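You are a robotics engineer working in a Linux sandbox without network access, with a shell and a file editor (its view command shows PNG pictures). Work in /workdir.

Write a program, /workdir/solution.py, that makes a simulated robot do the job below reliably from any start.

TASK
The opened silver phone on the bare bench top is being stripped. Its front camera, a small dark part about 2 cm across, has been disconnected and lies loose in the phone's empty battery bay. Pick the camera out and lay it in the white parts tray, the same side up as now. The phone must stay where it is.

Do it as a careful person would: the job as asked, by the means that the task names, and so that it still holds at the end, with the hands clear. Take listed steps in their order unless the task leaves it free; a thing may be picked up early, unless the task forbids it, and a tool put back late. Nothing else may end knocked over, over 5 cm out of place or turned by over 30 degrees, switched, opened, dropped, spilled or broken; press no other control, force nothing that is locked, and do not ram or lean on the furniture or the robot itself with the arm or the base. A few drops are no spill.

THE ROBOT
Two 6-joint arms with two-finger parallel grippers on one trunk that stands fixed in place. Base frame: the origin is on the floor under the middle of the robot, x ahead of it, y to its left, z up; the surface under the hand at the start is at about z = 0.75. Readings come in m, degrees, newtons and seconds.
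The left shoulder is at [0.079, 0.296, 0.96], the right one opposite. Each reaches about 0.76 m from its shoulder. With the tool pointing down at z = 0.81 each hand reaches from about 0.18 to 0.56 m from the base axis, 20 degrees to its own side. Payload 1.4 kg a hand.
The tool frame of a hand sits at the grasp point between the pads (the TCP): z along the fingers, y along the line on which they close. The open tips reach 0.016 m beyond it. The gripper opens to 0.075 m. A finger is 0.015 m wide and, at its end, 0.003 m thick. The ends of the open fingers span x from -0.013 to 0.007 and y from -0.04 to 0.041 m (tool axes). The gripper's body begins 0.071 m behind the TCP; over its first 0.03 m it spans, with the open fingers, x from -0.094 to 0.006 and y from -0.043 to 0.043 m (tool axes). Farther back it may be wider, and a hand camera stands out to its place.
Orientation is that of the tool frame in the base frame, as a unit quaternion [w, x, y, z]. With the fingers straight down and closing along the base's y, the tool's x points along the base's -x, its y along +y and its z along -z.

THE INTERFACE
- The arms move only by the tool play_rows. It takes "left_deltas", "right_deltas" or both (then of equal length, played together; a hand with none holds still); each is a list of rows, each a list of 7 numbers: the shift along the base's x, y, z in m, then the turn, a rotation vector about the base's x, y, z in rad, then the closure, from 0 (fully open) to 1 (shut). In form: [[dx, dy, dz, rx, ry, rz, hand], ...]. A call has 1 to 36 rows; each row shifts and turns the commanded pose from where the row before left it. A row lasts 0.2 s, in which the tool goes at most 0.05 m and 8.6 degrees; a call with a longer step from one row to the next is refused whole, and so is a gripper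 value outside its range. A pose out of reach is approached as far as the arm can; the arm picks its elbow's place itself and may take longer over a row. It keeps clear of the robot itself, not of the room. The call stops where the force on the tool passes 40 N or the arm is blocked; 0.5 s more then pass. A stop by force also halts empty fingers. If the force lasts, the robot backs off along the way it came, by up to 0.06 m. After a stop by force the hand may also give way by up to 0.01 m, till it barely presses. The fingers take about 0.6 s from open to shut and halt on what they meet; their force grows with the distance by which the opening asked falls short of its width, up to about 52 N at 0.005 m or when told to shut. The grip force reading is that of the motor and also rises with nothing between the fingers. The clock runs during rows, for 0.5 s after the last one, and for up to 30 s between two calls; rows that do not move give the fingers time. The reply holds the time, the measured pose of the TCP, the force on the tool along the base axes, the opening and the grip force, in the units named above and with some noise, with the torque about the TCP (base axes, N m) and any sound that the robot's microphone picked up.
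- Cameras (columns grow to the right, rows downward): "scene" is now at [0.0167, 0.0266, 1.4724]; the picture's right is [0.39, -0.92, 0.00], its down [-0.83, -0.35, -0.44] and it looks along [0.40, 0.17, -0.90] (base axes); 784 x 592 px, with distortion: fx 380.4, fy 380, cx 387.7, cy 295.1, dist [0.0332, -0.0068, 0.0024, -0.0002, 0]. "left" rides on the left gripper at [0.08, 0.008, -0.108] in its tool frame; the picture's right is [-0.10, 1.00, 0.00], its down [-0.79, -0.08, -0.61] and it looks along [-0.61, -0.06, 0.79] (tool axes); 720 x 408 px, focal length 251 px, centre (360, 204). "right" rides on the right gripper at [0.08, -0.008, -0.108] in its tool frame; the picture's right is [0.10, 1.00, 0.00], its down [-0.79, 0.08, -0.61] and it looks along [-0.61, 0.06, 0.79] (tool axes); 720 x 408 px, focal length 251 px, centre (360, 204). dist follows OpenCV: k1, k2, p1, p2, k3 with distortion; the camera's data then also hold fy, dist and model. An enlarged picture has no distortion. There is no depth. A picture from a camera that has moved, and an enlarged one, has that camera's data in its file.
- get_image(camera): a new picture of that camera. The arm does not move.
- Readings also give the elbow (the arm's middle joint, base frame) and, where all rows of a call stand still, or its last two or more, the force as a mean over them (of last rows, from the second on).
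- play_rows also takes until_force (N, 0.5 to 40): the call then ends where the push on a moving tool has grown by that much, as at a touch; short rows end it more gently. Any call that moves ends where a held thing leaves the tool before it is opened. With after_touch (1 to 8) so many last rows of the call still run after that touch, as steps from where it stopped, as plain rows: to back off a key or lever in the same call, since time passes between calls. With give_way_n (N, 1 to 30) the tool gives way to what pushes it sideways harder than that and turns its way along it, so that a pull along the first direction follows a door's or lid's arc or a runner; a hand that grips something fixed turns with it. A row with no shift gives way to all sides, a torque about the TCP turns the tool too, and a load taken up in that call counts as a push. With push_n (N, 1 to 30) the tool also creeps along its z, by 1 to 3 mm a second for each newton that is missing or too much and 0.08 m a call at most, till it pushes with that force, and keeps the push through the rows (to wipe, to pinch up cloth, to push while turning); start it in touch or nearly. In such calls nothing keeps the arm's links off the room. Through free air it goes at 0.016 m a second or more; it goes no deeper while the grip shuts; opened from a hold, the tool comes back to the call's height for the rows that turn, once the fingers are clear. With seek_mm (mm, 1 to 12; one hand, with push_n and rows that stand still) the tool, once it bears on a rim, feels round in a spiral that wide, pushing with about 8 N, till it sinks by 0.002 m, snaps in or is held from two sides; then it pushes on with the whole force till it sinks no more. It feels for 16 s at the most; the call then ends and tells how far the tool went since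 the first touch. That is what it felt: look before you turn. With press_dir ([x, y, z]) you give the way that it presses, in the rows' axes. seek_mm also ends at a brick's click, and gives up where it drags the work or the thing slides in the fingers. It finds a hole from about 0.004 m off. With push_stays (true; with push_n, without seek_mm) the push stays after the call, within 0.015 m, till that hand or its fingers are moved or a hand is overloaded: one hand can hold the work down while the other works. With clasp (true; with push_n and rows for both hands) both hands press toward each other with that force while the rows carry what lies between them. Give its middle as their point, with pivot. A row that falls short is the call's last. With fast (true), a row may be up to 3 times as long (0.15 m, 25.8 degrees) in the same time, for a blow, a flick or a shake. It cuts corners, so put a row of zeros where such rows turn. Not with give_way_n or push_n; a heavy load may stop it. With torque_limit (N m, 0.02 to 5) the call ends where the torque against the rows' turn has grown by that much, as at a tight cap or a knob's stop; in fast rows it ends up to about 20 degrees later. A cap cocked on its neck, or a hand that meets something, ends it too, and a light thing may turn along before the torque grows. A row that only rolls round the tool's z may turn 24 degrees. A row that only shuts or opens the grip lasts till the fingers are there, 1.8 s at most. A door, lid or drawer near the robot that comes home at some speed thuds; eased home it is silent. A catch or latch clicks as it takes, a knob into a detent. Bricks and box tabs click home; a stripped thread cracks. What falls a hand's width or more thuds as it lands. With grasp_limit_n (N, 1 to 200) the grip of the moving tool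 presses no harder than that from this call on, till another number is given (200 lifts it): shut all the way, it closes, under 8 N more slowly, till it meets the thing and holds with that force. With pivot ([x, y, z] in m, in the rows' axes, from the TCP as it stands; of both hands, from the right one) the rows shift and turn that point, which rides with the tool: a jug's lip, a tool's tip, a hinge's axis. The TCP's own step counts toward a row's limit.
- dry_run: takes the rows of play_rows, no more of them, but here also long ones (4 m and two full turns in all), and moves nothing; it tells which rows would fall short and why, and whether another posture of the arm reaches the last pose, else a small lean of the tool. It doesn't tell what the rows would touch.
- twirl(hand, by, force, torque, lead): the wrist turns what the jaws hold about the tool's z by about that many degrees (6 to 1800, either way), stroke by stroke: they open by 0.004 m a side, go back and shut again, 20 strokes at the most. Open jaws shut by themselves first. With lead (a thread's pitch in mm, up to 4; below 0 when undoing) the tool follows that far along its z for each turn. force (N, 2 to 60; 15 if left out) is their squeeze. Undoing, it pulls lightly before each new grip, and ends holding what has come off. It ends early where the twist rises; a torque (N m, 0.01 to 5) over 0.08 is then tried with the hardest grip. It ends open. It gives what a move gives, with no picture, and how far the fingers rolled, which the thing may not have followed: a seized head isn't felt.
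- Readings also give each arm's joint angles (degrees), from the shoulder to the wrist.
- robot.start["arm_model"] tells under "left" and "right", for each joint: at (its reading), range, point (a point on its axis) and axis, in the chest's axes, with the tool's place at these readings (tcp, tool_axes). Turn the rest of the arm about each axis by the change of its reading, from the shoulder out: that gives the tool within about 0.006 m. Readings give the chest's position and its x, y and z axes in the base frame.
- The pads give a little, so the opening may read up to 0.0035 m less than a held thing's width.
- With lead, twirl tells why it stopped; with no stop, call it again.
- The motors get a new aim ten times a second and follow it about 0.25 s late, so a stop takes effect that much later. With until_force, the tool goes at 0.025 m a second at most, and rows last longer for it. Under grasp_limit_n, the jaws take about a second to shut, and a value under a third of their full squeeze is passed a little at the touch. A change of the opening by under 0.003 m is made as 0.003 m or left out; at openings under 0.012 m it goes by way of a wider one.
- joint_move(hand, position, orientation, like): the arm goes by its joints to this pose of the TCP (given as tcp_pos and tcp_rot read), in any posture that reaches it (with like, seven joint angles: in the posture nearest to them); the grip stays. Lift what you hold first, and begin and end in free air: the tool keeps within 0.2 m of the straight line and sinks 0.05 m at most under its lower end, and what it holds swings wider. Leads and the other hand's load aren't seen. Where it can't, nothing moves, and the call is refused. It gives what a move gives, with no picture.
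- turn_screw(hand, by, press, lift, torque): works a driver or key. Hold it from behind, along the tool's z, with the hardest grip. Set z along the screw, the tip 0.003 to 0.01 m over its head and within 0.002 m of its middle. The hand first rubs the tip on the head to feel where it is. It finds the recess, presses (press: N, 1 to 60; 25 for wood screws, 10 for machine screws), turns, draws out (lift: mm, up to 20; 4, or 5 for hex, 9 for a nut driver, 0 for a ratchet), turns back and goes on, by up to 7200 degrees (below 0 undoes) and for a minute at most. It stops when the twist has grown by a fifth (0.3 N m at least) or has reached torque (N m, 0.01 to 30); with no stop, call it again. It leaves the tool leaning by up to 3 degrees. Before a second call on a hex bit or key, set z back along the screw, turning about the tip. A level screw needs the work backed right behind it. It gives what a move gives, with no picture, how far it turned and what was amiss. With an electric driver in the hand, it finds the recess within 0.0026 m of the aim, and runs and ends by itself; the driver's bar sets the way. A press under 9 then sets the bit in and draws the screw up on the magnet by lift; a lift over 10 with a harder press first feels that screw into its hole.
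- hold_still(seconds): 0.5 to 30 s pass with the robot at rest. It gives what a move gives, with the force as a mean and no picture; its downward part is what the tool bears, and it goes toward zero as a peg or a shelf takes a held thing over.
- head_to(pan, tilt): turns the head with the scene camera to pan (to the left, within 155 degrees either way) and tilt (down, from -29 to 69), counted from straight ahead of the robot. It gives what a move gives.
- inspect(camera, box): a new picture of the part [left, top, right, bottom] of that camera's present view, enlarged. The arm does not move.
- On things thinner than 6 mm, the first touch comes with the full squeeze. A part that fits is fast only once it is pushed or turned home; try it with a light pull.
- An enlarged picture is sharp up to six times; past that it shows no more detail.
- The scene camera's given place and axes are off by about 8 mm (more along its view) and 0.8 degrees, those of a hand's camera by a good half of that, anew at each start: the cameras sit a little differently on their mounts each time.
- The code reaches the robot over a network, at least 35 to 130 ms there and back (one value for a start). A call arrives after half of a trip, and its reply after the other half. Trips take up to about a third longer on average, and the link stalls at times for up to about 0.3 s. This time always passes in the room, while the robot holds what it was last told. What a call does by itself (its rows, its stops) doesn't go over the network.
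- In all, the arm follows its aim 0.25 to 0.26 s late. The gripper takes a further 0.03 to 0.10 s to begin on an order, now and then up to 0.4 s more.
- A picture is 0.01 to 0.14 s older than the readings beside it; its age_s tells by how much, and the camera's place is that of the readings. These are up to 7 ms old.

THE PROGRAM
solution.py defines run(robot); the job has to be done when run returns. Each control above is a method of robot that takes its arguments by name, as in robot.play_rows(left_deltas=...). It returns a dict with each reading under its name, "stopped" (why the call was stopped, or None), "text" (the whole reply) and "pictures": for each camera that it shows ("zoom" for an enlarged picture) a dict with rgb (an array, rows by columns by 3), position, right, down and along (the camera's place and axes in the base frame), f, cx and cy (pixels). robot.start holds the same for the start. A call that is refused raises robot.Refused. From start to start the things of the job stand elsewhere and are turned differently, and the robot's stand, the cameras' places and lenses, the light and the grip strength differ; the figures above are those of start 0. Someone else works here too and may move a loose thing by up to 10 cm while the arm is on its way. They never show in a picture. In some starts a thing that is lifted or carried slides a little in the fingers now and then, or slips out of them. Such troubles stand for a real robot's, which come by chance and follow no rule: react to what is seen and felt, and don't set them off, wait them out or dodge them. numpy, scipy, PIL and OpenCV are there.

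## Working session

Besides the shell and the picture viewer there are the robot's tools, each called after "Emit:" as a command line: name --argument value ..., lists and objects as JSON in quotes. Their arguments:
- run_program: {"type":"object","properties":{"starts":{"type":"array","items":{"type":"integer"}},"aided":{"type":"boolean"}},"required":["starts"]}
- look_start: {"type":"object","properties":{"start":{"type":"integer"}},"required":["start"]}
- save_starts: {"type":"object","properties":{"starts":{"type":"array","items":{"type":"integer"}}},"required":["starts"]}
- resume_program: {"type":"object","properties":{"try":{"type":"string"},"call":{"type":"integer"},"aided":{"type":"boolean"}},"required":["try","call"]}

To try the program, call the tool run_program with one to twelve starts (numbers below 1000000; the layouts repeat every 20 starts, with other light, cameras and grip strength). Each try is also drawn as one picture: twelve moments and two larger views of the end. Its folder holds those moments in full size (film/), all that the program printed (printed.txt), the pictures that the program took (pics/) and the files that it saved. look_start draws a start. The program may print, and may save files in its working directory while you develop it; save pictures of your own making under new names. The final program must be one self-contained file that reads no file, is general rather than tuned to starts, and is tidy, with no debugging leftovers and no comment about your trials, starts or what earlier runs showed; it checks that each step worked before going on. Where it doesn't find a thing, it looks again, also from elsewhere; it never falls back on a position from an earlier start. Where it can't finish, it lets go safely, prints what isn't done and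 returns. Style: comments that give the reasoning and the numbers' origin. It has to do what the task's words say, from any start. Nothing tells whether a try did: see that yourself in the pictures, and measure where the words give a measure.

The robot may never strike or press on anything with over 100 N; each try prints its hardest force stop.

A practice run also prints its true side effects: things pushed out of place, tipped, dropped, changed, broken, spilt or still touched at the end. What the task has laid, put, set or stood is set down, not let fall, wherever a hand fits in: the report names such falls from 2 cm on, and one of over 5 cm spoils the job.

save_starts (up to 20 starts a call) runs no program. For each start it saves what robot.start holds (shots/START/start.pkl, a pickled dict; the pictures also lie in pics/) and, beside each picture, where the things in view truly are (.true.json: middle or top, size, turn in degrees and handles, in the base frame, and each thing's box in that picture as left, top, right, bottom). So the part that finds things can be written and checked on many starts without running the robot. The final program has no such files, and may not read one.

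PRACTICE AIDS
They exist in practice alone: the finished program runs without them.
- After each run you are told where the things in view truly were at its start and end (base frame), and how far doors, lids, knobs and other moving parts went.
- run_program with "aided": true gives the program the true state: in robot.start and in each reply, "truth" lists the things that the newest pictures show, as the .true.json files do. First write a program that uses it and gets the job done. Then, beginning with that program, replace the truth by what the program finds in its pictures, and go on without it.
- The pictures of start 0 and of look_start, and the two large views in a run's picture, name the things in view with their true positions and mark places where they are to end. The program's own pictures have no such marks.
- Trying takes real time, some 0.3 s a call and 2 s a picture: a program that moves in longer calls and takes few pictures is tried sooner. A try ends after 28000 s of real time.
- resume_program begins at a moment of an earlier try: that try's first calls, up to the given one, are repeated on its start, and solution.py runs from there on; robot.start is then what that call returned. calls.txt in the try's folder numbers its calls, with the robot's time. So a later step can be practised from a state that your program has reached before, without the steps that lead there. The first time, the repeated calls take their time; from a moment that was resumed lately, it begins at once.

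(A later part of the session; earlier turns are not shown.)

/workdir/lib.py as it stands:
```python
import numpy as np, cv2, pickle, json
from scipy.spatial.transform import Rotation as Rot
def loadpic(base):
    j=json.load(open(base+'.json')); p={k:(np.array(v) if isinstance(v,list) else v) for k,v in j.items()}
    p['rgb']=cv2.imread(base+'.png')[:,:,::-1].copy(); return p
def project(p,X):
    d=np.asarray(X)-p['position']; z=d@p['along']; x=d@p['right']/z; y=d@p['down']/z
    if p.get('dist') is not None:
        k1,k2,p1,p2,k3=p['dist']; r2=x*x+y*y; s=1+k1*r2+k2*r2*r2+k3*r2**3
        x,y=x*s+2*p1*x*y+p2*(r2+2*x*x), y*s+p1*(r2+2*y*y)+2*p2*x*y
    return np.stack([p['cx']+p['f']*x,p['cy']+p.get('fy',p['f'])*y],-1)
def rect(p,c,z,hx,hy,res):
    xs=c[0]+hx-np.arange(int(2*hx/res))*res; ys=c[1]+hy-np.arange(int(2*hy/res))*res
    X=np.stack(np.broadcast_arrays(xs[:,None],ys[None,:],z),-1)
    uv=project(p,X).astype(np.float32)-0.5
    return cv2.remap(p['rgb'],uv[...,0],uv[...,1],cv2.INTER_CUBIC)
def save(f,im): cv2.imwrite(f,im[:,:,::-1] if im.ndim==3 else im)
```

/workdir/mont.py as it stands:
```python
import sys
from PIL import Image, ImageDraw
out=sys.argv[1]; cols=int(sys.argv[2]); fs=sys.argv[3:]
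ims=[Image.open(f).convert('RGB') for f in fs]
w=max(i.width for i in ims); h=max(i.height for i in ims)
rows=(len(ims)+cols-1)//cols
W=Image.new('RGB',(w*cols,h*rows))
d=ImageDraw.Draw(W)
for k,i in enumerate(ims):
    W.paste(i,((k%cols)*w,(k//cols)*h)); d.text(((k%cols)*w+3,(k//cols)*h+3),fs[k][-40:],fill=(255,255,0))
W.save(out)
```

View /workdir/pics/a.png

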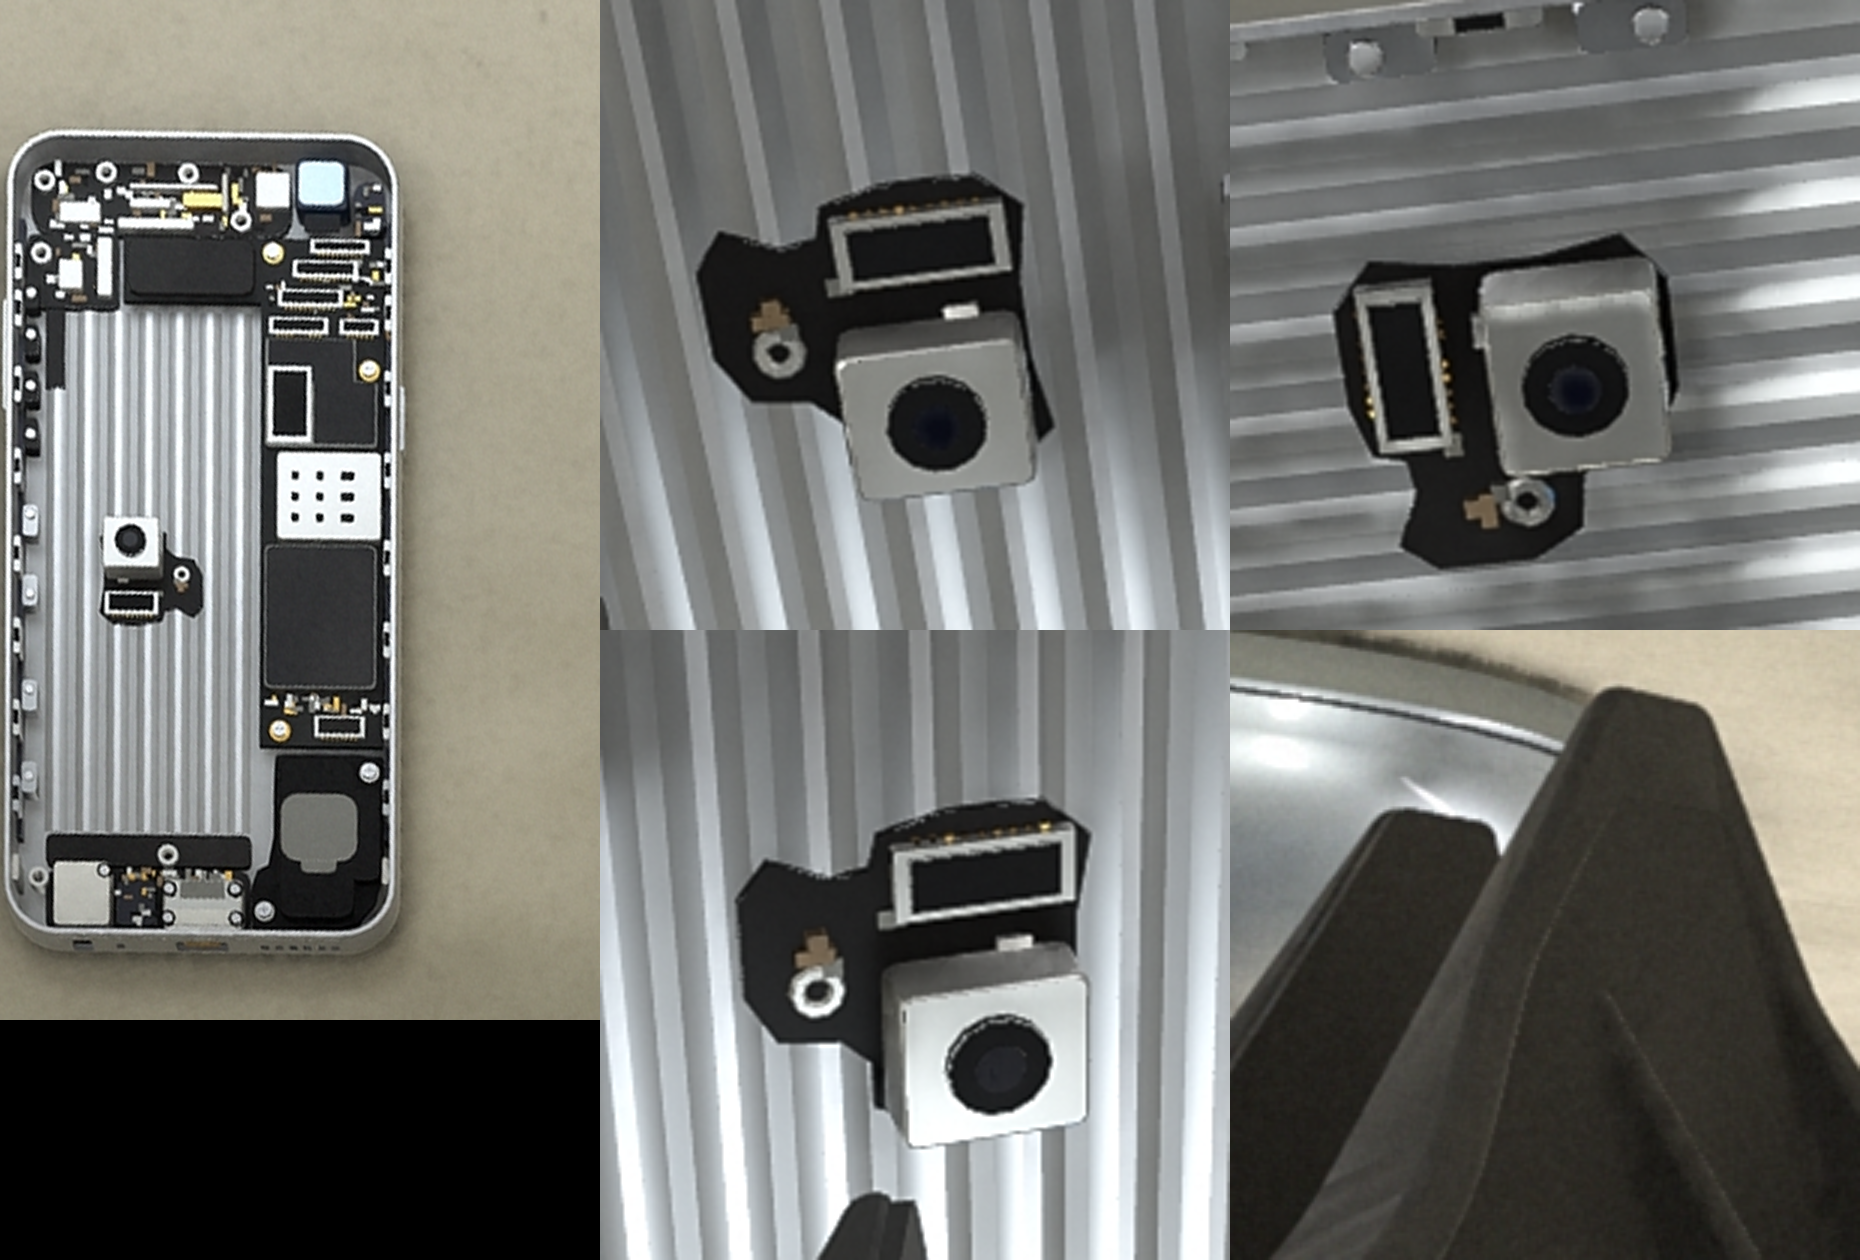

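```bash
cd /workdir; python3 mont.py pics/a.png 3 $(for i in 6 9 14 17 10 18; do echo shots/$i/pics/000_scene.png; done); grep -h -o '"name": "\(table fan\|fan rotor\)"[^}]*' shots/{6,9,14,17,1}/pics/*true.json | sort | uniq | cut -c1-220; cat shots/*/pics/*true.json | grep -o '"name": "[^"]*"' | sort | uniq -c
```

```text
"name": "fan rotor", "centre": [0.541, 0.462, 1.157], "moves": "turns", "axis": [-0.06, -1.0, -0.01], "pivot": [0.545, 0.525, 1.157], "now": 0.2, "shut_open": [0.0, 360.0]
"name": "fan rotor", "centre": [0.541, 0.462, 1.157], "moves": "turns", "axis": [-0.06, -1.0, -0.01], "pivot": [0.545, 0.525, 1.157], "now": 0.2, "shut_open": [0.0, 360.0], "box": [-14, 54, 61, 204]
"name": "fan rotor", "centre": [0.547, 0.409, 1.156], "moves": "turns", "axis": [0.0, -1.0, 0.0], "pivot": [0.547, 0.473, 1.157], "now": -0.2, "shut_open": [0.0, 360.0]
"name": "fan rotor", "centre": [0.547, 0.409, 1.156], "moves": "turns", "axis": [0.0, -1.0, 0.0], "pivot": [0.547, 0.473, 1.157], "now": -0.2, "shut_open": [0.0, 360.0], "box": [-13, 179, -8, 208]
"name": "fan rotor", "centre": [0.547, 0.46, 1.156], "moves": "turns", "axis": [0.0, -1.0, 0.0], "pivot": [0.547, 0.524, 1.157], "now": -0.2, "shut_open": [0.0, 360.0]
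"name": "fan rotor", "centre": [0.547, 0.46, 1.156], "moves": "turns", "axis": [0.0, -1.0, 0.0], "pivot": [0.547, 0.524, 1.157], "now": -0.2, "shut_open": [0.0, 360.0], "box": [-11, -3, 138, 159]
"name": "fan rotor", "centre": [0.597, 0.408, 1.156], "moves": "turns", "axis": [-0.01, -1.0, -0.01], "pivot": [0.597, 0.472, 1.157], "now": -0.8, "shut_open": [0.0, 360.0]
"name": "fan rotor", "centre": [0.597, 0.408, 1.156], "moves": "turns", "axis": [-0.01, -1.0, -0.01], "pivot": [0.597, 0.472, 1.157], "now": -0.8, "shut_open": [0.0, 360.0], "box": [143, 75, 234, 214]
"name": "fan rotor", "centre": [0.597, 0.459, 1.156], "moves": "turns", "axis": [0.0, -1.0, 0.0], "pivot": [0.597, 0.523, 1.157], "now": -0.2, "shut_open": [0.0, 360.0]
"name": "fan rotor", "centre": [0.597, 0.459, 1.156], "moves": "turns", "axis": [0.0, -1.0, 0.0], "pivot": [0.597, 0.523, 1.157], "now": -0.2, "shut_open": [0.0, 360.0], "box": [-13, 27, 112, 208]
"name": "table fan", "centre": [0.549, 0.526, 0.935], "size": [0.235, 0.232, 0.366], "yaw": -93.0, "tilt": 1, "foot_top_z": [0.75, 1.12], "box": [361, 243, 445, 329]
"name": "table fan", "centre": [0.549, 0.526, 0.935], "size": [0.235, 0.232, 0.366], "yaw": -93.0, "tilt": 1, "foot_top_z": [0.75, 1.12], "box": [5, 186, 177, 311]
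"name": "table fan", "centre": [0.549, 0.526, 0.935], "size": [0.235, 0.232, 0.366], "yaw": -93.0, "tilt": 1, "foot_top_z": [0.75, 1.12], "box": [621, 196, 720, 291]
"name": "table fan", "centre": [0.551, 0.474, 0.935], "size": [0.235, 0.232, 0.366], "yaw": -90.0, "tilt": 1, "foot_top_z": [0.75, 1.12], "box": [-14, 230, 146, 357]
"name": "table fan", "centre": [0.551, 0.474, 0.935], "size": [0.235, 0.232, 0.366], "yaw": -90.0, "tilt": 1, "foot_top_z": [0.75, 1.12], "box": [313, 210, 438, 340]
"name": "table fan", "centre": [0.551, 0.474, 0.935], "size": [0.235, 0.232, 0.366], "yaw": -90.0, "tilt": 1, "foot_top_z": [0.75, 1.12], "box": [609, 197, 720, 292]
"name": "table fan", "centre": [0.551, 0.524, 0.935], "size": [0.235, 0.232, 0.366], "yaw": -90.0, "tilt": 1, "foot_top_z": [0.75, 1.12], "box": [106, 149, 230, 263]
"name": "table fan", "centre": [0.551, 0.524, 0.935], "size": [0.235, 0.232, 0.366], "yaw": -90.0, "tilt": 1, "foot_top_z": [0.75, 1.12], "box": [535, 129, 720, 312]
"name": "table fan", "centre": [0.551, 0.524, 0.935], "size": [0.235, 0.232, 0.366], "yaw": -90.0, "tilt": 1, "foot_top_z": [0.75, 1.12], "box": [656, 233, 720, 309]
"name": "table fan", "centre": [0.601, 0.473, 0.935], "size": [0.235, 0.232, 0.366], "yaw": -90.0, "tilt": 1, "foot_top_z": [0.75, 1.12], "box": [184, 208, 282, 313]
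"name": "table fan", "centre": [0.601, 0.473, 0.935], "size": [0.235, 0.232, 0.366], "yaw": -90.0, "tilt": 1, "foot_top_z": [0.75, 1.12], "box": [347, 210, 432, 289]
"name": "table fan", "centre": [0.601, 0.473, 0.935], "size": [0.235, 0.232, 0.366], "yaw": -90.0, "tilt": 1, "foot_top_z": [0.75, 1.12], "box": [615, 199, 720, 288]
"name": "table fan", "centre": [0.601, 0.524, 0.935], "size": [0.235, 0.232, 0.366], "yaw": -90.0, "tilt": 1, "foot_top_z": [0.75, 1.12], "box": [320, 213, 454, 317]
"name": "table fan", "centre": [0.601, 0.524, 0.935], "size": [0.235, 0.232, 0.366], "yaw": -90.0, "tilt": 1, "foot_top_z": [0.75, 1.12], "box": [49, 198, 198, 330]
"name": "table fan", "centre": [0.601, 0.524, 0.935], "size": [0.235, 0.232, 0.366], "yaw": -90.0, "tilt": 1, "foot_top_z": [0.75, 1.12], "box": [576, 239, 720, 384]
      6 "name": "curved tweezers"
     33 "name": "fan dial"
     36 "name": "fan rotor"
     60 "name": "front camera"
     69 "name": "logic board"
      6 "name": "mobile phone"
     75 "name": "opened phone"
     60 "name": "parts tray"
     36 "name": "rear camera"
      6 "name": "repair mat"
     99 "name": "speaker module"
     27 "name": "table fan"
     27 "name": "tilting fan head"
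     24 "name": "tweezer arm"
      3 "name": "warming plate dial"
     60 "name": "white parts tray"
```

View /workdir/pics/a.png

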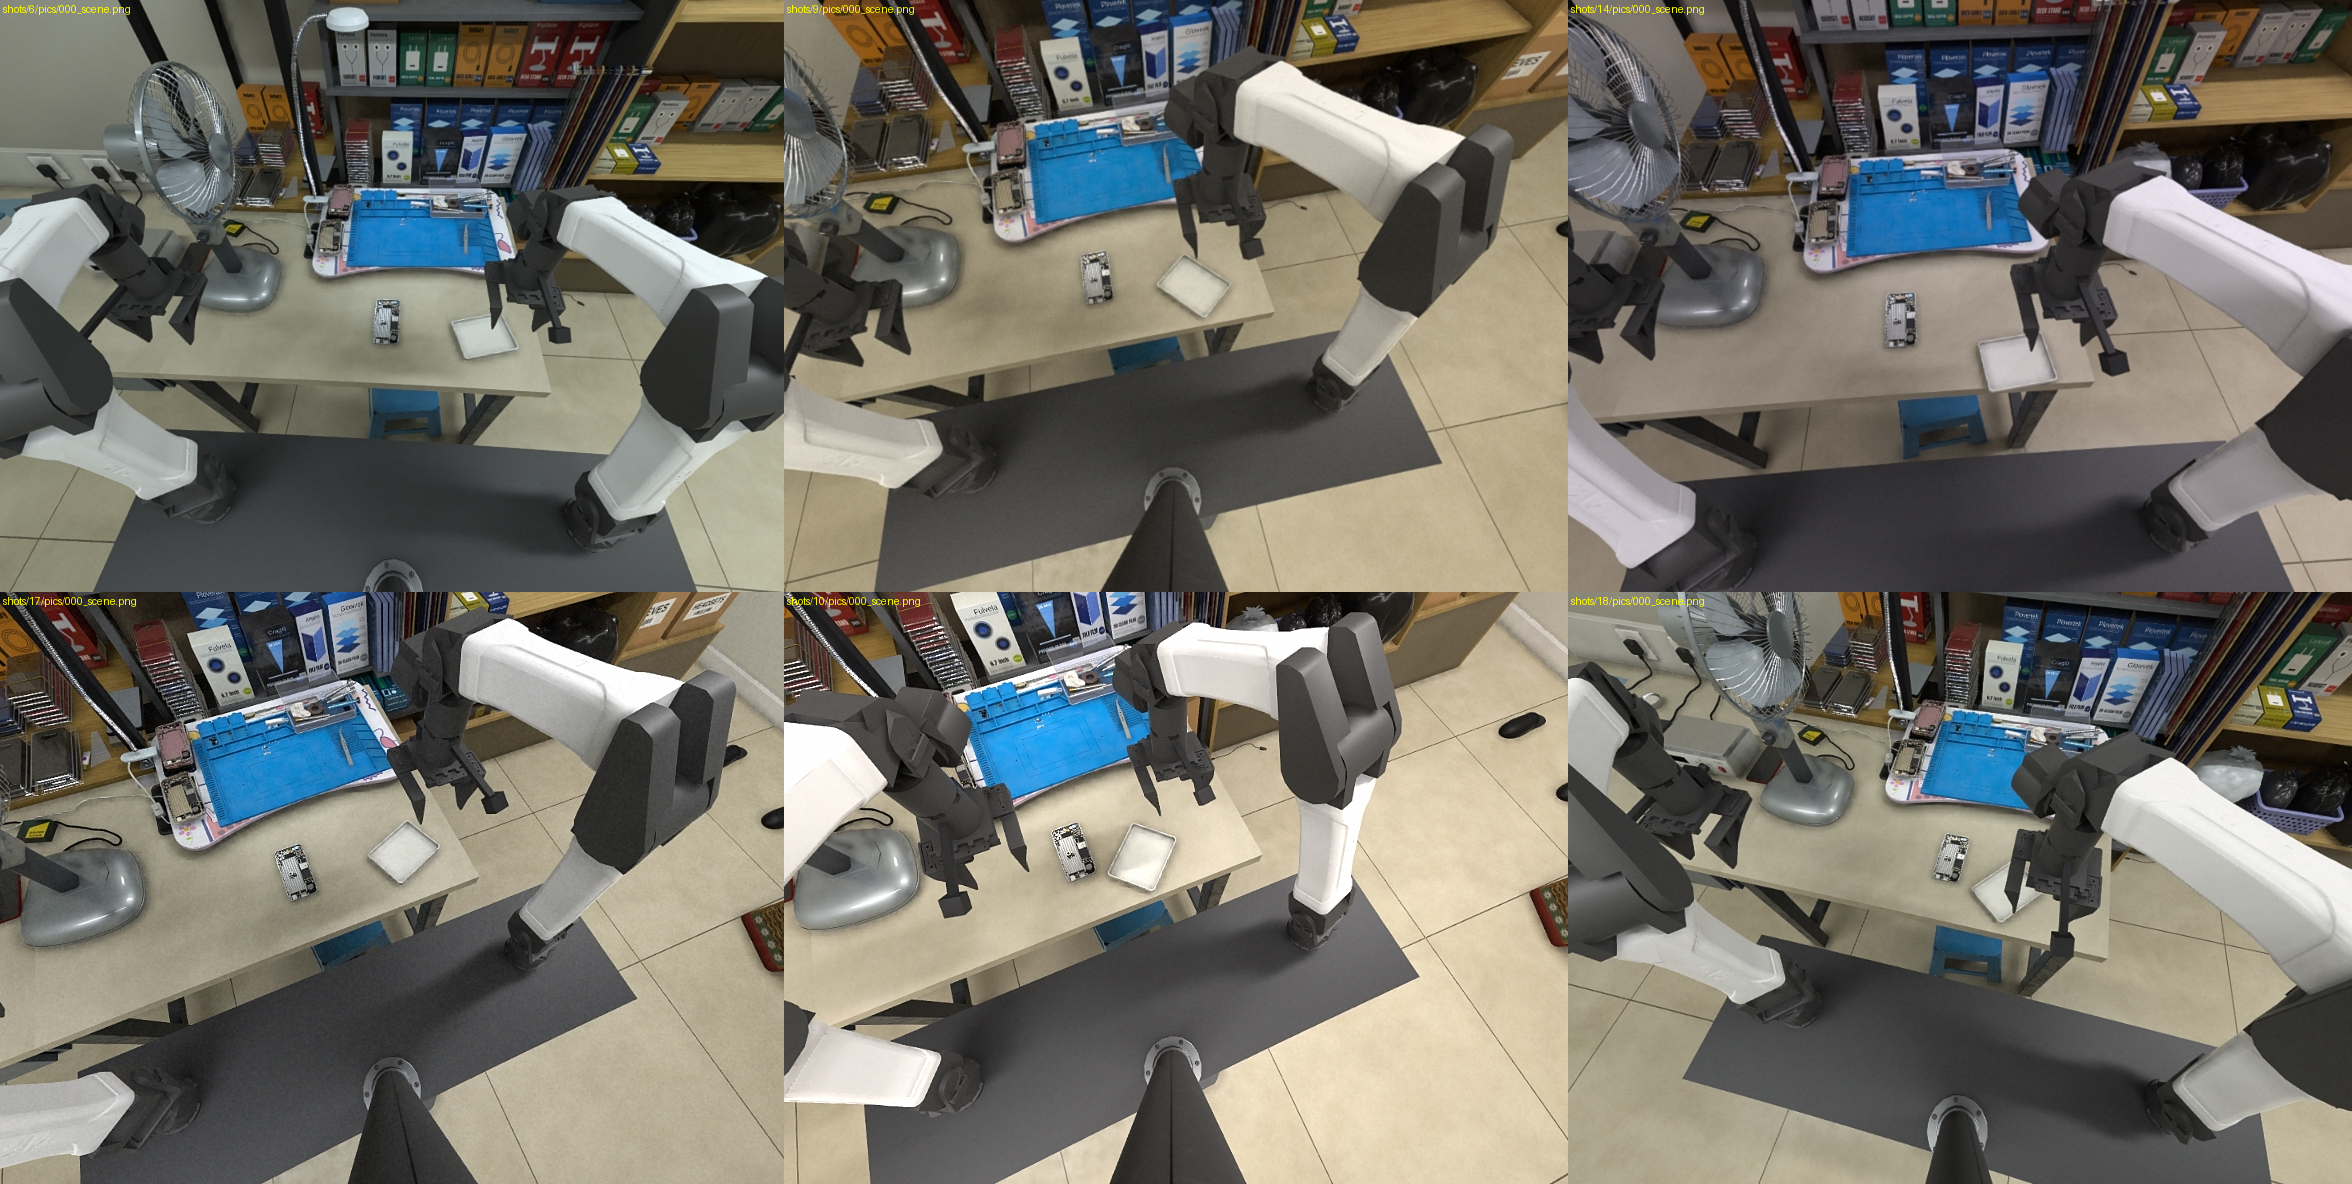

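```bash
cd /workdir; cat > solution.py <<'E'
import numpy as np, pickle
from scipy.spatial.transform import Rotation as Rot
def q2R(q): return Rot.from_quat([q[1],q[2],q[3],q[0]])
def run(robot):
    s=robot.start
    c=np.array([t for t in s['truth'] if t['name']=='front camera'][0]['centre'])
    h='left'
    cmd=np.array(s['left_tcp_pos'])
    def play(d,n=1,g=0.7,still=0,full=False,**k):
        nonlocal cmd
        rows=[list(np.array(d)/n)+[0,0,0,g]]*n+[[0]*6+[g]]*still
        r=robot.play_rows(left_deltas=rows,**k)
        cmd=cmd+d
        p=np.array(r['left_tcp_pos'])
        t=r['text']
        print(np.round(np.array(d)*1e3,1),k,'p',np.round(p*1e3,1),'err',np.round((p-cmd)*1e3,1),np.round(np.degrees((q2R(r['left_tcp_rot'])*q2R([0,0,1,0]).inv()).as_rotvec()),1),'F',r['left_wrist_force'],r.get('left_mean force'),r['stopped'],'t',r['time'])
        if full: print(t)
        return r
    P=np.array([c[0]-0.03,c[1]+0.08,0.80])
    play(P-cmd,8)
    for i in range(3): play(np.zeros(3))
    for ax in (0,1,2):
        for sg in (1,-1):
            for i in range(6):
                d=np.zeros(3); d[ax]=sg*0.001; play(d)
    play(np.array([0,0,-0.02]),2,still=2)
    for i in range(14): play(np.array([0,0,-0.002]),1,still=2)
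    for i in range(10): play(np.array([0,0,0.002]),1,still=2)
    play(np.array([0,0,0.01]),1,still=2)
    for F in (2,4,8):
        play(np.array([0,0,-0.03]),15,until_force=F,full=(F==8))
        play(np.zeros(3),3)
        play(np.array([0,0,0.02]),2,still=2)
    r=play(np.array([0.3,0,0.05]),10,full=True)
    r=robot.dry_run(left_deltas=[[0.3,0,0,0,0,0,0]]); print(r)
E
```

```text
(no output)
```

Emit:
run_program --starts '[0]' --aided true

```text
start 0: the program ran to its end; ended at 79 s after 77 calls; force stops 0; side effects: none; picture: runs/004_start0/film.png
truly, at the start (base frame, m): front camera middle [0.476, 0.149, 0.753], turned -90.0 degrees; white parts tray top [0.422, -0.036, 0.753], turned -24.0 degrees; opened phone middle [0.48, 0.14, 0.753], turned -90.0 degrees; parts tray middle [0.422, -0.036, 0.757], turned -24.0 degrees; speaker module middle [0.43, 0.12, 0.753], turned -90.0 degrees; logic board middle [0.49, 0.132, 0.753], turned -90.0 degrees; speaker module middle [0.699, 0.306, 0.8], turned -85.0 degrees; fan dial middle [0.566, 0.581, 0.951], turned to 0.0 degrees (shut 0.0, open 120.0); fan rotor middle [0.597, 0.509, 1.156], turned to -0.2 degrees (shut 0.0, open 360.0)
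truly, at the end (base frame, m): front camera middle [0.476, 0.149, 0.753], turned -90.0 degrees; white parts tray top [0.422, -0.036, 0.753], turned -24.0 degrees; opened phone middle [0.48, 0.14, 0.753], turned -90.0 degrees; logic board middle [0.49, 0.132, 0.753], turned -90.0 degrees; speaker module middle [0.43, 0.12, 0.753], turned -90.0 degrees; speaker module middle [0.699, 0.306, 0.8], turned -85.0 degrees; parts tray middle [0.422, -0.036, 0.757], turned -24.0 degrees; opened phone middle [0.747, 0.33, 0.8], turned -85.0 degrees; opened phone middle [0.759, 0.327, 0.793], turned -82.0 degrees; mobile phone middle [0.76, 0.324, 0.786], turned -88.0 degrees; logic board middle [0.77, 0.321, 0.792], turned -82.0 degrees; repair mat middle [0.8, 0.05, 0.786], turned -88.0 degrees; lap desk middle [0.817, 0.078, 0.766], turned -90.0 degrees; speaker module middle [0.859, 0.294, 0.816], turned -89.0 degrees; table fan middle [0.601, 0.574, 0.935], turned -90.0 degrees; lamp cord middle [0.849, 0.425, 0.775]
truly, parts that move: fan dial turns from 0 (shut) to 120 (open) degrees: 0 at the start, 0 to 0 on the way, 0 at the end; fan rotor turns from 0 (shut) to 360 (open) degrees: -0.2 at the start, -0.2 to -0.2 on the way, -0.2 at the end
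degrees; no clear posture reaches the last pose from here)', 'left hand would fall short': 'row 1 (row 1: joint 4 at its end (1 is at the shoulder); short by 0.299 m and 0.0 degrees; no clear posture reaches the last pose from here)', 'truth': [{'name': 'front camera', 'centre': [0.476, 0.149, 0.753], 'size': [0.018, 0.017, 0.004], 'yaw': -90.0, 'tilt': 0, 'foot_top_z': [0.751, 0.755]}, {'name': 'white parts tray', 'top': [0.422, -0.036, 0.753], 'size': [0.1, 0.13], 'yaw': -24.0}, {'name': 'opened phone', 'centre': [0.48, 0.14, 0.753], 'size': [0.067, 0.138, 0.007], 'yaw': -90.0, 'tilt': 0, 'foot_top_z': [0.75, 0.757]}, {'name': 'logic board', 'centre': [0.49, 0.132, 0.753], 'size': [0.045, 0.087, 0.004], 'yaw': -90.0, 'tilt': 0, 'foot_top_z': [0.751, 0.755]}, {'name': 'speaker module', 'centre': [0.43, 0.12, 0.753], 'size': [0.022, 0.029, 0.004], 'yaw': -90.0, 'tilt': 0, 'foot_top_z': [0.751, 0.756]}, {'name': 'speaker module', 'centre': [0.699, 0.306, 0.8], 'size': [0.022, 0.029, 0.004], 'yaw': -85.0, 'tilt': 0, 'foot_top_z': [0.797, 0.802]}, {'name': 'parts tray', 'centre': [0.422, -0.036, 0.757], 'size': [0.11, 0.14, 0.014], 'yaw': -24.0, 'tilt': 0, 'foot_top_z': [0.75, 0.764]}, {'name': 'opened phone', 'centre': [0.747, 0.33, 0.8], 'size': [0.067, 0.138, 0.007], 'yaw': -85.0, 'tilt': 0, 'foot_top_z': [0.796, 0.803]}, {'name': 'logic board', 'centre': [0.757, 0.322, 0.799], 'size': [0.045, 0.087, 0.004], 'yaw': -85.0, 'tilt': 0, 'foot_top_z': [0.797, 0.801]}, {'name': 'opened phone', 'centre': [0.759, 0.327, 0.793], 'size': [0.067, 0.138, 0.007], 'yaw': -82.0, 'tilt': 0, 'foot_top_z': [0.789, 0.796]}, {'name': 'mobile phone', 'centre': [0.76, 0.324, 0.786], 'size': [0.067, 0.138, 0.007], 'yaw': -88.0, 'tilt': 0, 'foot_top_z': [0.782, 0.789]}, {'name': 'logic board',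 'centre': [0.77, 0.321, 0.792], 'size': [0.045, 0.087, 0.004], 'yaw': -82.0, 'tilt': 0, 'foot_top_z': [0.79, 0.794]}, {'name': 'repair mat', 'centre': [0.8, 0.05, 0.786], 'size': [0.45, 0.3, 0.009], 'yaw': -88.0, 'tilt': 0, 'foot_top_z': [0.782, 0.791]}, {'name': 'lap desk', 'centre': [0.817, 0.078, 0.766], 'size': [0.609, 0.421, 0.032], 'yaw': -90.0, 'tilt': 0, 'foot_top_z': [0.75, 0.782]}, {'name': 'speaker module', 'centre': [0.859, 0.294, 0.816], 'size': [0.022, 0.029, 0.004], 'yaw': -89.0, 'tilt': 1, 'foot_top_z': [0.813, 0.818]}, {'name': 'table fan', 'centre': [0.601, 0.574, 0.935], 'size': [0.235, 0.232, 0.366], 'yaw': -90.0, 'tilt': 1, 'foot_top_z': [0.75, 1.12]}], 'pictures': {}}
```

```bash
cd /workdir; cut -c1-400 runs/004_start0/printed.txt | grep -v '^right_\|^chest\|^head'
```

```text
[ 1.259e+02  1.000e-01 -1.543e+02] {} p [442.6 229.4 802.3] err [-3.4  0.4  2.3] [-0.3  0.   0.3] F [-7.2, -0.2, 0.4] None None t 2.2
[0. 0. 0.] {} p [442.7 229.4 802.4] err [-3.3  0.4  2.4] [-0.3 -0.1  0.3] F [-5.2, 0.4, 0.6] [-5.01, 0.39, 0.46] None t 3.0
[0. 0. 0.] {} p [442.8 229.4 802.4] err [-3.2  0.4  2.4] [-0.3 -0.1  0.3] F [-5.0, 0.7, -0.3] [-4.9, 0.62, 0.92] None t 3.8
[0. 0. 0.] {} p [442.8 229.4 802.4] err [-3.2  0.4  2.4] [-0.3 -0.1  0.3] F [-3.7, 0.2, 0.3] [-4.74, 0.31, 0.69] None t 4.5
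[1. 0. 0.] {} p [445.4 229.  802.4] err [-1.6  0.   2.4] [-0.5 -0.3  0.5] F [-4.3, -0.3, 1.0] None None t 5.3
[1. 0. 0.] {} p [447.3 228.8 802. ] err [-0.7 -0.2  2. ] [-0.5 -0.5  0.3] F [-6.6, 0.7, 0.3] None None t 6.1
[1. 0. 0.] {} p [448.4 228.5 801.6] err [-0.6 -0.5  1.6] [-0.5 -0.5  0.3] F [-5.2, 0.2, 0.8] None None t 6.9
[1. 0. 0.] {} p [449.3 228.5 801.1] err [-0.7 -0.5  1.1] [-0.5 -0.5  0.3] F [-5.6, 0.9, 0.5] None None t 7.7
[1. 0. 0.] {} p [450.5 228.8 801.4] err [-0.5 -0.2  1.4] [-0.5 -0.5  0.3] F [-9.2, 0.2, 1.2] None None t 8.4
[1. 0. 0.] {} p [451.5 228.6 802.2] err [-0.5 -0.4  2.2] [-0.5 -0.5  0.3] F [-5.9, 0.1, 0.5] None None t 9.2
[-1.  0.  0.] {} p [451.6 228.5 802.2] err [ 0.6 -0.5  2.2] [-0.5 -0.5  0.3] F [-5.0, -0.3, 0.5] None None t 10.0
[-1.  0.  0.] {} p [451.5 228.2 802.1] err [ 1.5 -0.8  2.1] [-0.5 -0.5  0.3] F [1.6, -0.3, 0.5] None None t 10.8
[-1.  0.  0.] {} p [451.1 228.4 802.1] err [ 2.1 -0.6  2.1] [-0.5 -0.5  0.3] F [2.2, -0.5, 0.9] None None t 11.6
[-1.  0.  0.] {} p [448.1 228.6 800.4] err [ 0.1 -0.4  0.4] [-0.3  0.   0.3] F [2.4, -0.7, 0.4] None None t 12.4
[-1.  0.  0.] {} p [447.1 228.7 799.5] err [ 0.1 -0.3 -0.5] [-0.3  0.1  0.3] F [3.5, -0.7, -0.3] None None t 13.2
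[-1.  0.  0.] {} p [445.2 229.  797.9] err [-0.8  0.  -2.1] [-0.3  0.5  0.3] F [3.1, -0.2, -0.6] None None t 13.9
[0. 1. 0.] {} p [445.1 229.5 797.8] err [-0.9 -0.5 -2.2] [-0.3  0.5  0.3] F [3.9, -0.8, -1.2] None None t 14.7
[0. 1. 0.] {} p [444.8 230.  797.5] err [-1.2 -1.  -2.5] [-0.5  0.5  0.5] F [4.6, -1.1, -0.7] None None t 15.5
[0. 1. 0.] {} p [445.2 231.5 797.6] err [-0.8 -0.5 -2.4] [-0.5  0.5  0.5] F [4.4, -1.6, 0.0] None None t 16.3
[0. 1. 0.] {} p [444.8 231.7 797.2] err [-1.2 -1.3 -2.8] [-0.5  0.5  0.5] F [3.0, -1.1, -0.3] None None t 17.1
[0. 1. 0.] {} p [444.7 232.4 797.1] err [-1.3 -1.6 -2.9] [-0.3  0.5  0.3] F [4.0, -1.4, -1.6] None None t 17.9
[0. 1. 0.] {} p [444.8 233.4 797.4] err [-1.2 -1.6 -2.6] [-0.3  0.5  0.3] F [1.4, -2.2, -0.4] None None t 18.6
[ 0. -1.  0.] {} p [444.8 233.1 797.4] err [-1.2 -0.9 -2.6] [-0.3  0.5  0.3] F [3.6, -0.7, -0.8] None None t 19.4
[ 0. -1.  0.] {} p [444.8 233.1 797.4] err [-1.2  0.1 -2.6] [-0.3  0.5  0.3] F [3.5, -0.1, -0.2] None None t 20.2
[ 0. -1.  0.] {} p [444.9 231.8 797.2] err [-1.1 -0.2 -2.8] [-0.3  0.5  0.2] F [1.8, -0.5, -0.4] None None t 21.0
[ 0. -1.  0.] {} p [445.1 231.8 797.1] err [-0.9  0.8 -2.9] [-0.3  0.5  0.2] F [2.9, -0.2, -1.4] None None t 21.8
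[ 0. -1.  0.] {} p [444.4 231.1 796.9] err [-1.6  1.1 -3.1] [-0.3  0.5  0.1] F [2.8, -0.5, -0.3] None None t 22.6
[ 0. -1.  0.] {} p [444.4 230.6 796.9] err [-1.6  1.6 -3.1] [-0.3  0.5  0.2] F [2.8, 0.5, -0.6] None None t 23.4
[0. 0. 1.] {} p [444.2 230.8 796.9] err [-1.8  1.8 -4.1] [-0.5  0.5  0.2] F [0.5, 0.3, -1.1] None None t 24.2
[0. 0. 1.] {} p [444.5 230.7 797.2] err [-1.5  1.7 -4.8] [-0.5  0.5  0.2] F [3.9, -0.2, -0.2] None None t 24.9
[0. 0. 1.] {} p [443.6 230.9 797.4] err [-2.4  1.9 -5.6] [-0.3  0.6  0.2] F [1.5, 0.0, -1.0] None None t 25.7
[0. 0. 1.] {} p [443.1 230.8 798.1] err [-2.9  1.8 -5.9] [-0.3  0.8  0.2] F [5.1, -0.7, -3.0] None None t 26.5
[0. 0. 1.] {} p [442.6 230.9 798.2] err [-3.4  1.9 -6.8] [-0.3  0.9  0.2] F [0.3, 1.1, -2.2] None None t 27.3
[0. 0. 1.] {} p [442.7 230.9 798.2] err [-3.3  1.9 -7.8] [-0.3  0.9  0.2] F [-0.3, 0.3, -1.9] None None t 28.1
[ 0.  0. -1.] {} p [442.7 230.9 798.2] err [-3.3  1.9 -6.8] [-0.3  0.9  0.2] F [-0.5, 0.7, -2.4] None None t 28.9
[ 0.  0. -1.] {} p [443.  230.8 798.1] err [-3.   1.8 -5.9] [-0.3  0.9  0.2] F [1.0, 0.4, -1.4] None None t 29.7
[ 0.  0. -1.] {} p [443.  230.8 798.2] err [-3.   1.8 -4.8] [-0.3  0.9  0.2] F [1.7, -1.1, -2.7] None None t 30.4
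[ 0.  0. -1.] {} p [443.5 230.7 798.3] err [-2.5  1.7 -3.7] [-0.3  0.8  0.2] F [2.3, -0.3, -0.6] None None t 31.2
[ 0.  0. -1.] {} p [444.3 230.5 797.4] err [-1.7  1.5 -3.6] [-0.5  0.5  0.2] F [1.1, 0.0, -0.3] None None t 32.0
[ 0.  0. -1.] {} p [444.3 230.6 797.6] err [-1.7  1.6 -2.4] [-0.5  0.5  0.2] F [2.6, 0.4, -0.6] None None t 32.8
[  0.   0. -20.] {} p [448.8 229.9 785.9] err [2.8 0.9 5.9] [-0.6 -0.8  0.2] F [-0.8, 1.2, 0.7] [-0.09, 0.77, 2.01] None t 34.2
[ 0.  0. -2.] {} p [448.7 229.8 783.3] err [2.7 0.8 5.3] [-0.6 -0.7  0.2] F [0.3, 0.6, 1.9] [-0.55, 0.35, 2.08] None t 35.4
[ 0.  0. -2.] {} p [449.  229.8 782.3] err [3.  0.8 6.3] [-0.6 -0.8  0.2] F [-0.8, 0.4, 1.8] [-0.01, 0.47, 1.91] None t 36.5
[ 0.  0. -2.] {} p [448.4 229.8 778.5] err [2.4 0.8 4.5] [-0.5 -0.6  0.2] F [-0.2, 0.7, 0.8] [-0.88, 0.2, 1.43] None t 37.7
[ 0.  0. -2.] {} p [449.2 229.5 777.3] err [3.2 0.5 5.3] [-0.6 -0.8  0.2] F [0.3, -0.3, 2.0] [-0.42, 0.43, 2.05] None t 38.9
[ 0.  0. -2.] {} p [448.6 229.4 775.5] err [2.6 0.4 5.5] [-0.6 -0.8  0.2] F [-0.3, 0.4, 1.3] [0.39, 0.2, 1.52] None t 40.1
[ 0.  0. -2.] {} p [448.7 229.7 772.8] err [2.7 0.7 4.8] [-0.6 -0.7  0.2] F [0.0, -0.4, 3.2] [-0.43, 0.36, 1.76] None t 41.3
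[ 0.  0. -2.] {} p [448.8 229.8 771.7] err [2.8 0.8 5.7] [-0.6 -0.8  0.2] F [-0.2, -0.2, 1.3] [-0.45, 0.39, 2.06] None t 42.5
[ 0.  0. -2.] {} p [448.6 229.5 769.5] err [2.6 0.5 5.5] [-0.6 -0.8  0.2] F [-0.3, -0.2, 1.7] [-0.35, 0.36, 1.98] None t 43.6
[ 0.  0. -2.] {} p [447.8 229.8 766.2] err [1.8 0.8 4.2] [-0.5 -0.6  0.2] F [0.8, -0.7, 1.6] [0.41, 0.25, 1.49] None t 44.8
[ 0.  0. -2.] {} p [447.9 229.8 765.9] err [1.9 0.8 5.9] [-0.6 -0.7  0.2] F [0.3, 0.5, 3.1] [0.0, 0.51, 3.11] None t 46.0
[ 0.  0. -2.] {} p [447.9 229.5 765.8] err [1.9 0.5 7.8] [-0.6 -0.7  0.2] F [-2.0, 0.9, 3.6] [-2.27, 1.15, 4.06] None t 47.2
[ 0.  0. -2.] {} p [447.9 229.6 765.7] err [1.9 0.6 9.7] [-0.6 -0.7  0.2] F [-1.4, -0.2, 3.9] [-2.06, 0.81, 4.91] None t 48.4
[ 0.  0. -2.] {} p [447.8 229.9 765.9] err [ 1.8  0.9 11.9] [-0.6 -0.7  0.2] F [-2.4, 0.1, 5.3] [-3.16, 0.92, 5.24] None t 49.6
[ 0.  0. -2.] {} p [447.8 229.7 765.8] err [ 1.8  0.7 13.8] [-0.6 -0.7  0.2] F [-2.4, 0.0, 6.6] [-1.32, 0.71, 6.14] None t 50.7
[0. 0. 2.] {} p [447.8 230.  765.9] err [ 1.8  1.  11.9] [-0.6 -0.6  0.2] F [-3.5, 0.7, 4.0] [-3.04, 0.6, 4.96] None t 51.9
[0. 0. 2.] {} p [447.8 230.1 766. ] err [ 1.8  1.1 10. ] [-0.6 -0.6  0.3] F [-2.4, 0.9, 3.9] [-2.68, 0.59, 3.96] None t 53.1
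[0. 0. 2.] {} p [447.8 230.2 766.1] err [1.8 1.2 8.1] [-0.6 -0.6  0.3] F [-2.0, 0.1, 3.7] [-2.19, 0.41, 2.7] None t 54.3
[0. 0. 2.] {} p [447.7 229.8 766.2] err [1.7 0.8 6.2] [-0.5 -0.6  0.2] F [-4.0, 1.2, 2.3] [-3.58, 0.58, 2.2] None t 55.5
[0. 0. 2.] {} p [447.7 230.  766.3] err [1.7 1.  4.3] [-0.5 -0.6  0.2] F [-1.9, -0.6, 2.4] [-1.44, 0.24, 1.86] None t 56.7
[0. 0. 2.] {} p [447.6 230.1 766.4] err [1.6 1.1 2.4] [-0.5 -0.6  0.2] F [-2.0, 0.2, 0.8] [-0.71, 0.53, 0.71] None t 57.9
[0. 0. 2.] {} p [446.9 229.9 766.4] err [0.9 0.9 0.4] [-0.5 -0.3  0.2] F [-2.3, 1.4, 0.3] [-2.3, 0.57, 0.05] None t 59.1
[0. 0. 2.] {} p [445.5 230.1 766.9] err [-0.5  1.1 -1.1] [-0.6  0.   0.2] F [-2.9, 0.5, -0.4] [-1.86, 0.78, -0.28] None t 60.3
[0. 0. 2.] {} p [444.5 230.6 767.3] err [-1.5  1.6 -2.7] [-0.5  0.2  0.2] F [-1.7, 0.4, -1.0] [-1.14, 0.11, -1.11] None t 61.5
[0. 0. 2.] {} p [443.9 230.1 767.7] err [-2.1  1.1 -4.3] [-0.5  0.3  0.2] F [1.0, 0.2, -2.0] [1.12, 0.3, -1.49] None t 62.6
[ 0.  0. 10.] {} p [440.7 230.8 774.4] err [-5.3  1.8 -7.6] [-0.3  1.   0.2] F [0.6, 0.5, -2.4] [2.34, 0.0, -3.26] None t 63.8
[  0.   0. -30.] {'until_force': 2} p [440.9 231.4 774.2] err [-5.1  2.4 22.2] [-0.3  1.   0.3] F [-0.4, 0.5, -0.7] None stopped in row 2 (left hand): the force on the tool changed by as much as was asked; the commanded pose now lies on the row's line, as far along as the tool got t 64.9
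[0. 0. 0.] {} p [440.9 231.4 774.3] err [-5.1  2.4 22.3] [-0.3  1.   0.3] F [0.0, 0.5, -0.6] [0.27, 0.07, 0.01] None t 66.1
[ 0.  0. 20.] {} p [435.6 231.7 786.2] err [-10.4   2.7  14.2] [-0.1  2.2  0.3] F [0.4, 0.4, -2.2] [0.3, 0.59, -2.32] None t 67.4
[  0.   0. -30.] {'until_force': 4} p [436.5 232.4 786. ] err [-9.5  3.4 44. ] [-0.1  2.1  0.5] F [0.0, -0.3, 0.7] None stopped in row 3 (left hand): the force on the tool changed by as much as was asked; the commanded pose now lies on the row's line, as far along as the tool got t 68.6
[0. 0. 0.] {} p [436.6 232.4 786. ] err [-9.4  3.4 44. ] [-0.1  2.1  0.5] F [-0.3, -0.1, 1.1] [-0.3, -0.34, 0.09] None t 69.8
[ 0.  0. 20.] {} p [432.2 233.1 798.4] err [-13.8   4.1  36.4] [0.1 3.2 0.3] F [-1.2, -0.6, -2.6] [0.17, -0.07, -2.95] None t 71.2
[  0.   0. -30.] {'until_force': 8} p [439.4 231.7 781.8] err [-6.6  2.7 49.8] [-0.2  1.3  0.3] F [0.4, -0.3, 1.9] None None t 74.8
time: 74.8
left_tcp_pos: [0.4394, 0.2317, 0.7818]
left_tcp_rot: [-0.011, -0.003, 1.0, -0.002]
left_wrist_force: [0.4, -0.3, 1.9]
left_moment: [0.0, 0.05, -0.01]
left_opening: 0.0224
left_grip_force: 0.0
left_joint angles: [9.0, 46.7, 0.0, 85.5, 49.0, 89.6, 9.3]
left_elbow: [0.2692, 0.2672, 1.1411]
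left joints allow a turn about the tool's z of: [130.0, -110.0]
[0. 0. 0.] {} p [439.3 231.7 781.8] err [-6.7  2.7 49.8] [-0.2  1.3  0.3] F [-0.1, -0.2, 1.2] [0.13, -0.01, 1.65] None t 75.9
[ 0.  0. 20.] {} p [431.2 232.8 787.6] err [-14.8   3.8  35.6] [0.1 3.4 0.2] F [1.1, -0.3, -1.8] [0.64, 0.18, -2.74] None t 77.3
[300.   0.  50.] {} p [532.6 230.1 817. ] err [-213.4    1.1   15. ] [-0.2  1.3  0.6] F [-3.0, 0.1, 1.4] None None t 78.7
time: 78.7
left_tcp_pos: [0.5326, 0.2301, 0.817]
left_tcp_rot: [-0.011, -0.005, 1.0, -0.002]
left_wrist_force: [-3.0, 0.1, 1.4]
left_moment: [0.01, -0.04, 0.04]
left_opening: 0.0224
left_grip_force: 0.1
left_joint angles: [7.5, 76.9, 0.0, 18.5, 85.9, 89.6, 8.0]
left_elbow: [0.3351, 0.2639, 1.0199]
left hand out of reach, approached as far as the arm can: row 4 (row 4: joint 4 at its end (1 is at the shoulder); short by 0.025 m and 0.0 degrees)
left joints allow a turn about the tool's z of: [130.0, -110.0]
{'stopped': None, 'text': 'left hand would fall short: row 1 (row 1: joint 4 at its end (1 is at the shoulder); short by 0.299 m and 0.0 degrees; no clear posture reaches the last pose from here)', 'left hand would fall short': 'row 1 (row 1: joint 4 at its end (1 is at the shoulder); short by 0.299 m and 0.0 degrees; no clear posture reaches the last pose from here)', 'truth': [{'name': 'front ca
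```

```bash
cd /workdir; cat > reg.py <<'E'
from lib import *
def ray_plane(p,uv,z):
    d=p['along']+np.outer((uv[:,0]-p['cx'])/p['f'],p['right'])+np.outer((uv[:,1]-p['cy'])/p['f'],p['down'])
    return p['position']+d*((z-p['position'][2])/d[:,2])[:,None]
def feats(p,c,z,hx,hy,res):
    im=cv2.cvtColor(rect(p,c,z,hx,hy,res),cv2.COLOR_RGB2GRAY)
    k,d=cv2.SIFT_create(contrastThreshold=0.03).detectAndCompute(im,None)
    xy=np.array([a.pt for a in k])
    X=np.stack([c[0]+hx-xy[:,1]*res,c[1]+hy-xy[:,0]*res,np.full(len(xy),z)],1)
    return X,d
def register(ref,p,c):
    Xr,dr=ref
    Xh,dh=feats(p,c,0.754,0.1,0.08,0.0003)
    m=[a for a,b in cv2.BFMatcher().knnMatch(dr,dh,k=2) if a.distance<0.8*b.distance]
    X=Xr[[a.queryIdx for a in m]]; uv=project(p,Xh[[a.trainIdx for a in m]])
    K=np.array([[p['f'],0,p['cx']],[0,p['f'],p['cy']],[0,0,1]])
    R=np.array([p['right'],p['down'],p['along']]); rv=cv2.Rodrigues(R)[0]; t=(-R@p['position'])[:,None]
    H,inl=cv2.findHomography(X[:,:2],Xh[[a.trainIdx for a in m]][:,:2],cv2.RANSAC,0.0012)
    inl=inl.ravel()>0
    ok,rv,t=cv2.solvePnP(X[inl],uv[inl],K,None,rv,t,True)
    R2=cv2.Rodrigues(rv)[0]; pos=(-R2.T@t).ravel()
    E=Rot.from_matrix(R2.T@R)
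    # tcp error
    return len(m),inl.sum(),E,pos
if __name__=='__main__':
  for run,sc,c,views in (('002_start0','001_zoom',[0.48,0.14],['003_left','004_zoom','006_left','007_zoom','010_left','011_zoom','013_zoom']),('003_start1','002_zoom',[0.43,0.09],['004_left','005_zoom','008_left','009_zoom','011_left','012_zoom','014_left','016_zoom','018_left','019_zoom'])):
    s=loadpic(f'runs/{run}/pics/{sc}'); ref=feats(s,c,0.754,0.1,0.06,0.0003)
    for v in views:
        p=loadpic(f'runs/{run}/pics/{v}')
        n,ni,E,pos=register(ref,p,c)
        tip=p['along']*0.15
        print(v,n,ni,np.round(np.degrees(E.as_rotvec()),2),np.round((pos-p['position'])*1e3,1),np.round((pos+E.apply(tip)-p['position']-tip)*1e3,1))
E
python3 reg.py
```

```text
003_left 140 77 [ 3.52 -1.43  0.95] [-15.7   9.2  -5.8] [-12.7  17.9  -3.8]
004_zoom 253 170 [ 3.26 -0.47  0.76] [-12.9  10.7  -2. ] [-11.9  18.6  -1.6]
006_left 177 81 [ 3.17 -0.68  0.74] [-13.4  11.1  -1.9] [-11.9  18.8  -1.1]
007_zoom 288 185 [ 3.49 -0.6   0.8 ] [-13.5   9.9  -1. ] [-12.2  18.4  -0.4]
010_left 169 86 [ 3.25 -1.14  0.83] [-14.5  10.8  -1.9] [-12.1  18.8  -0.4]
011_zoom 257 151 [ 3.83 -0.67  0.89] [-13.6   9.1  -0.4] [-12.1  18.3   0.3]
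013_zoom 268 169 [ 3.55 -0.37  0.8 ] [-12.9  10.1   0.5] [-12.   18.7   0.7]
004_left 191 124 [-0.76 -0.9  -2.1 ] [-5.1  7.   1.7] [-3.7  2.1  3.3]
005_zoom 151 59 [ 0.7  -1.9  -1.21] [-8.   1.3 -0.3] [-4.3  0.7  2.7]
008_left 173 79 [ 0.12 -2.11 -1.56] [-7.1  0.4 -0.5] [-4.7 -1.   1.6]
009_zoom 132 65 [ 2.03 -1.89 -0.75] [-7.7 -6.3  2. ] [-4.7 -2.9  1.6]
011_left 130 59 [ 1.56 -2.04 -1.48] [-8.7 -5.6  3.9] [-6.7 -2.1  1.1]
012_zoom 100 41 [ 3.46 -3.37 -0.19] [-14.8 -10.8   7.4] [-7.9 -3.5  1.8]
014_left 140 68 [-0.07 -0.23 -2.28] [ 0.4 -4.1 -0.5] [-1.5 -4.9 -0.4]
016_zoom 154 62 [ 1.95 -0.36 -1.66] [ -1.2 -10.7   2.4] [-2.1 -6.5  0.5]
018_left 201 141 [-0.35  0.48 -1.68] [-3.5  2.6  2.9] [-3.  -0.8  1.8]
019_zoom 134 62 [-0.32  0.72 -1.62] [-3.   2.4  3.6] [-3.  -0.9  2.1]
```

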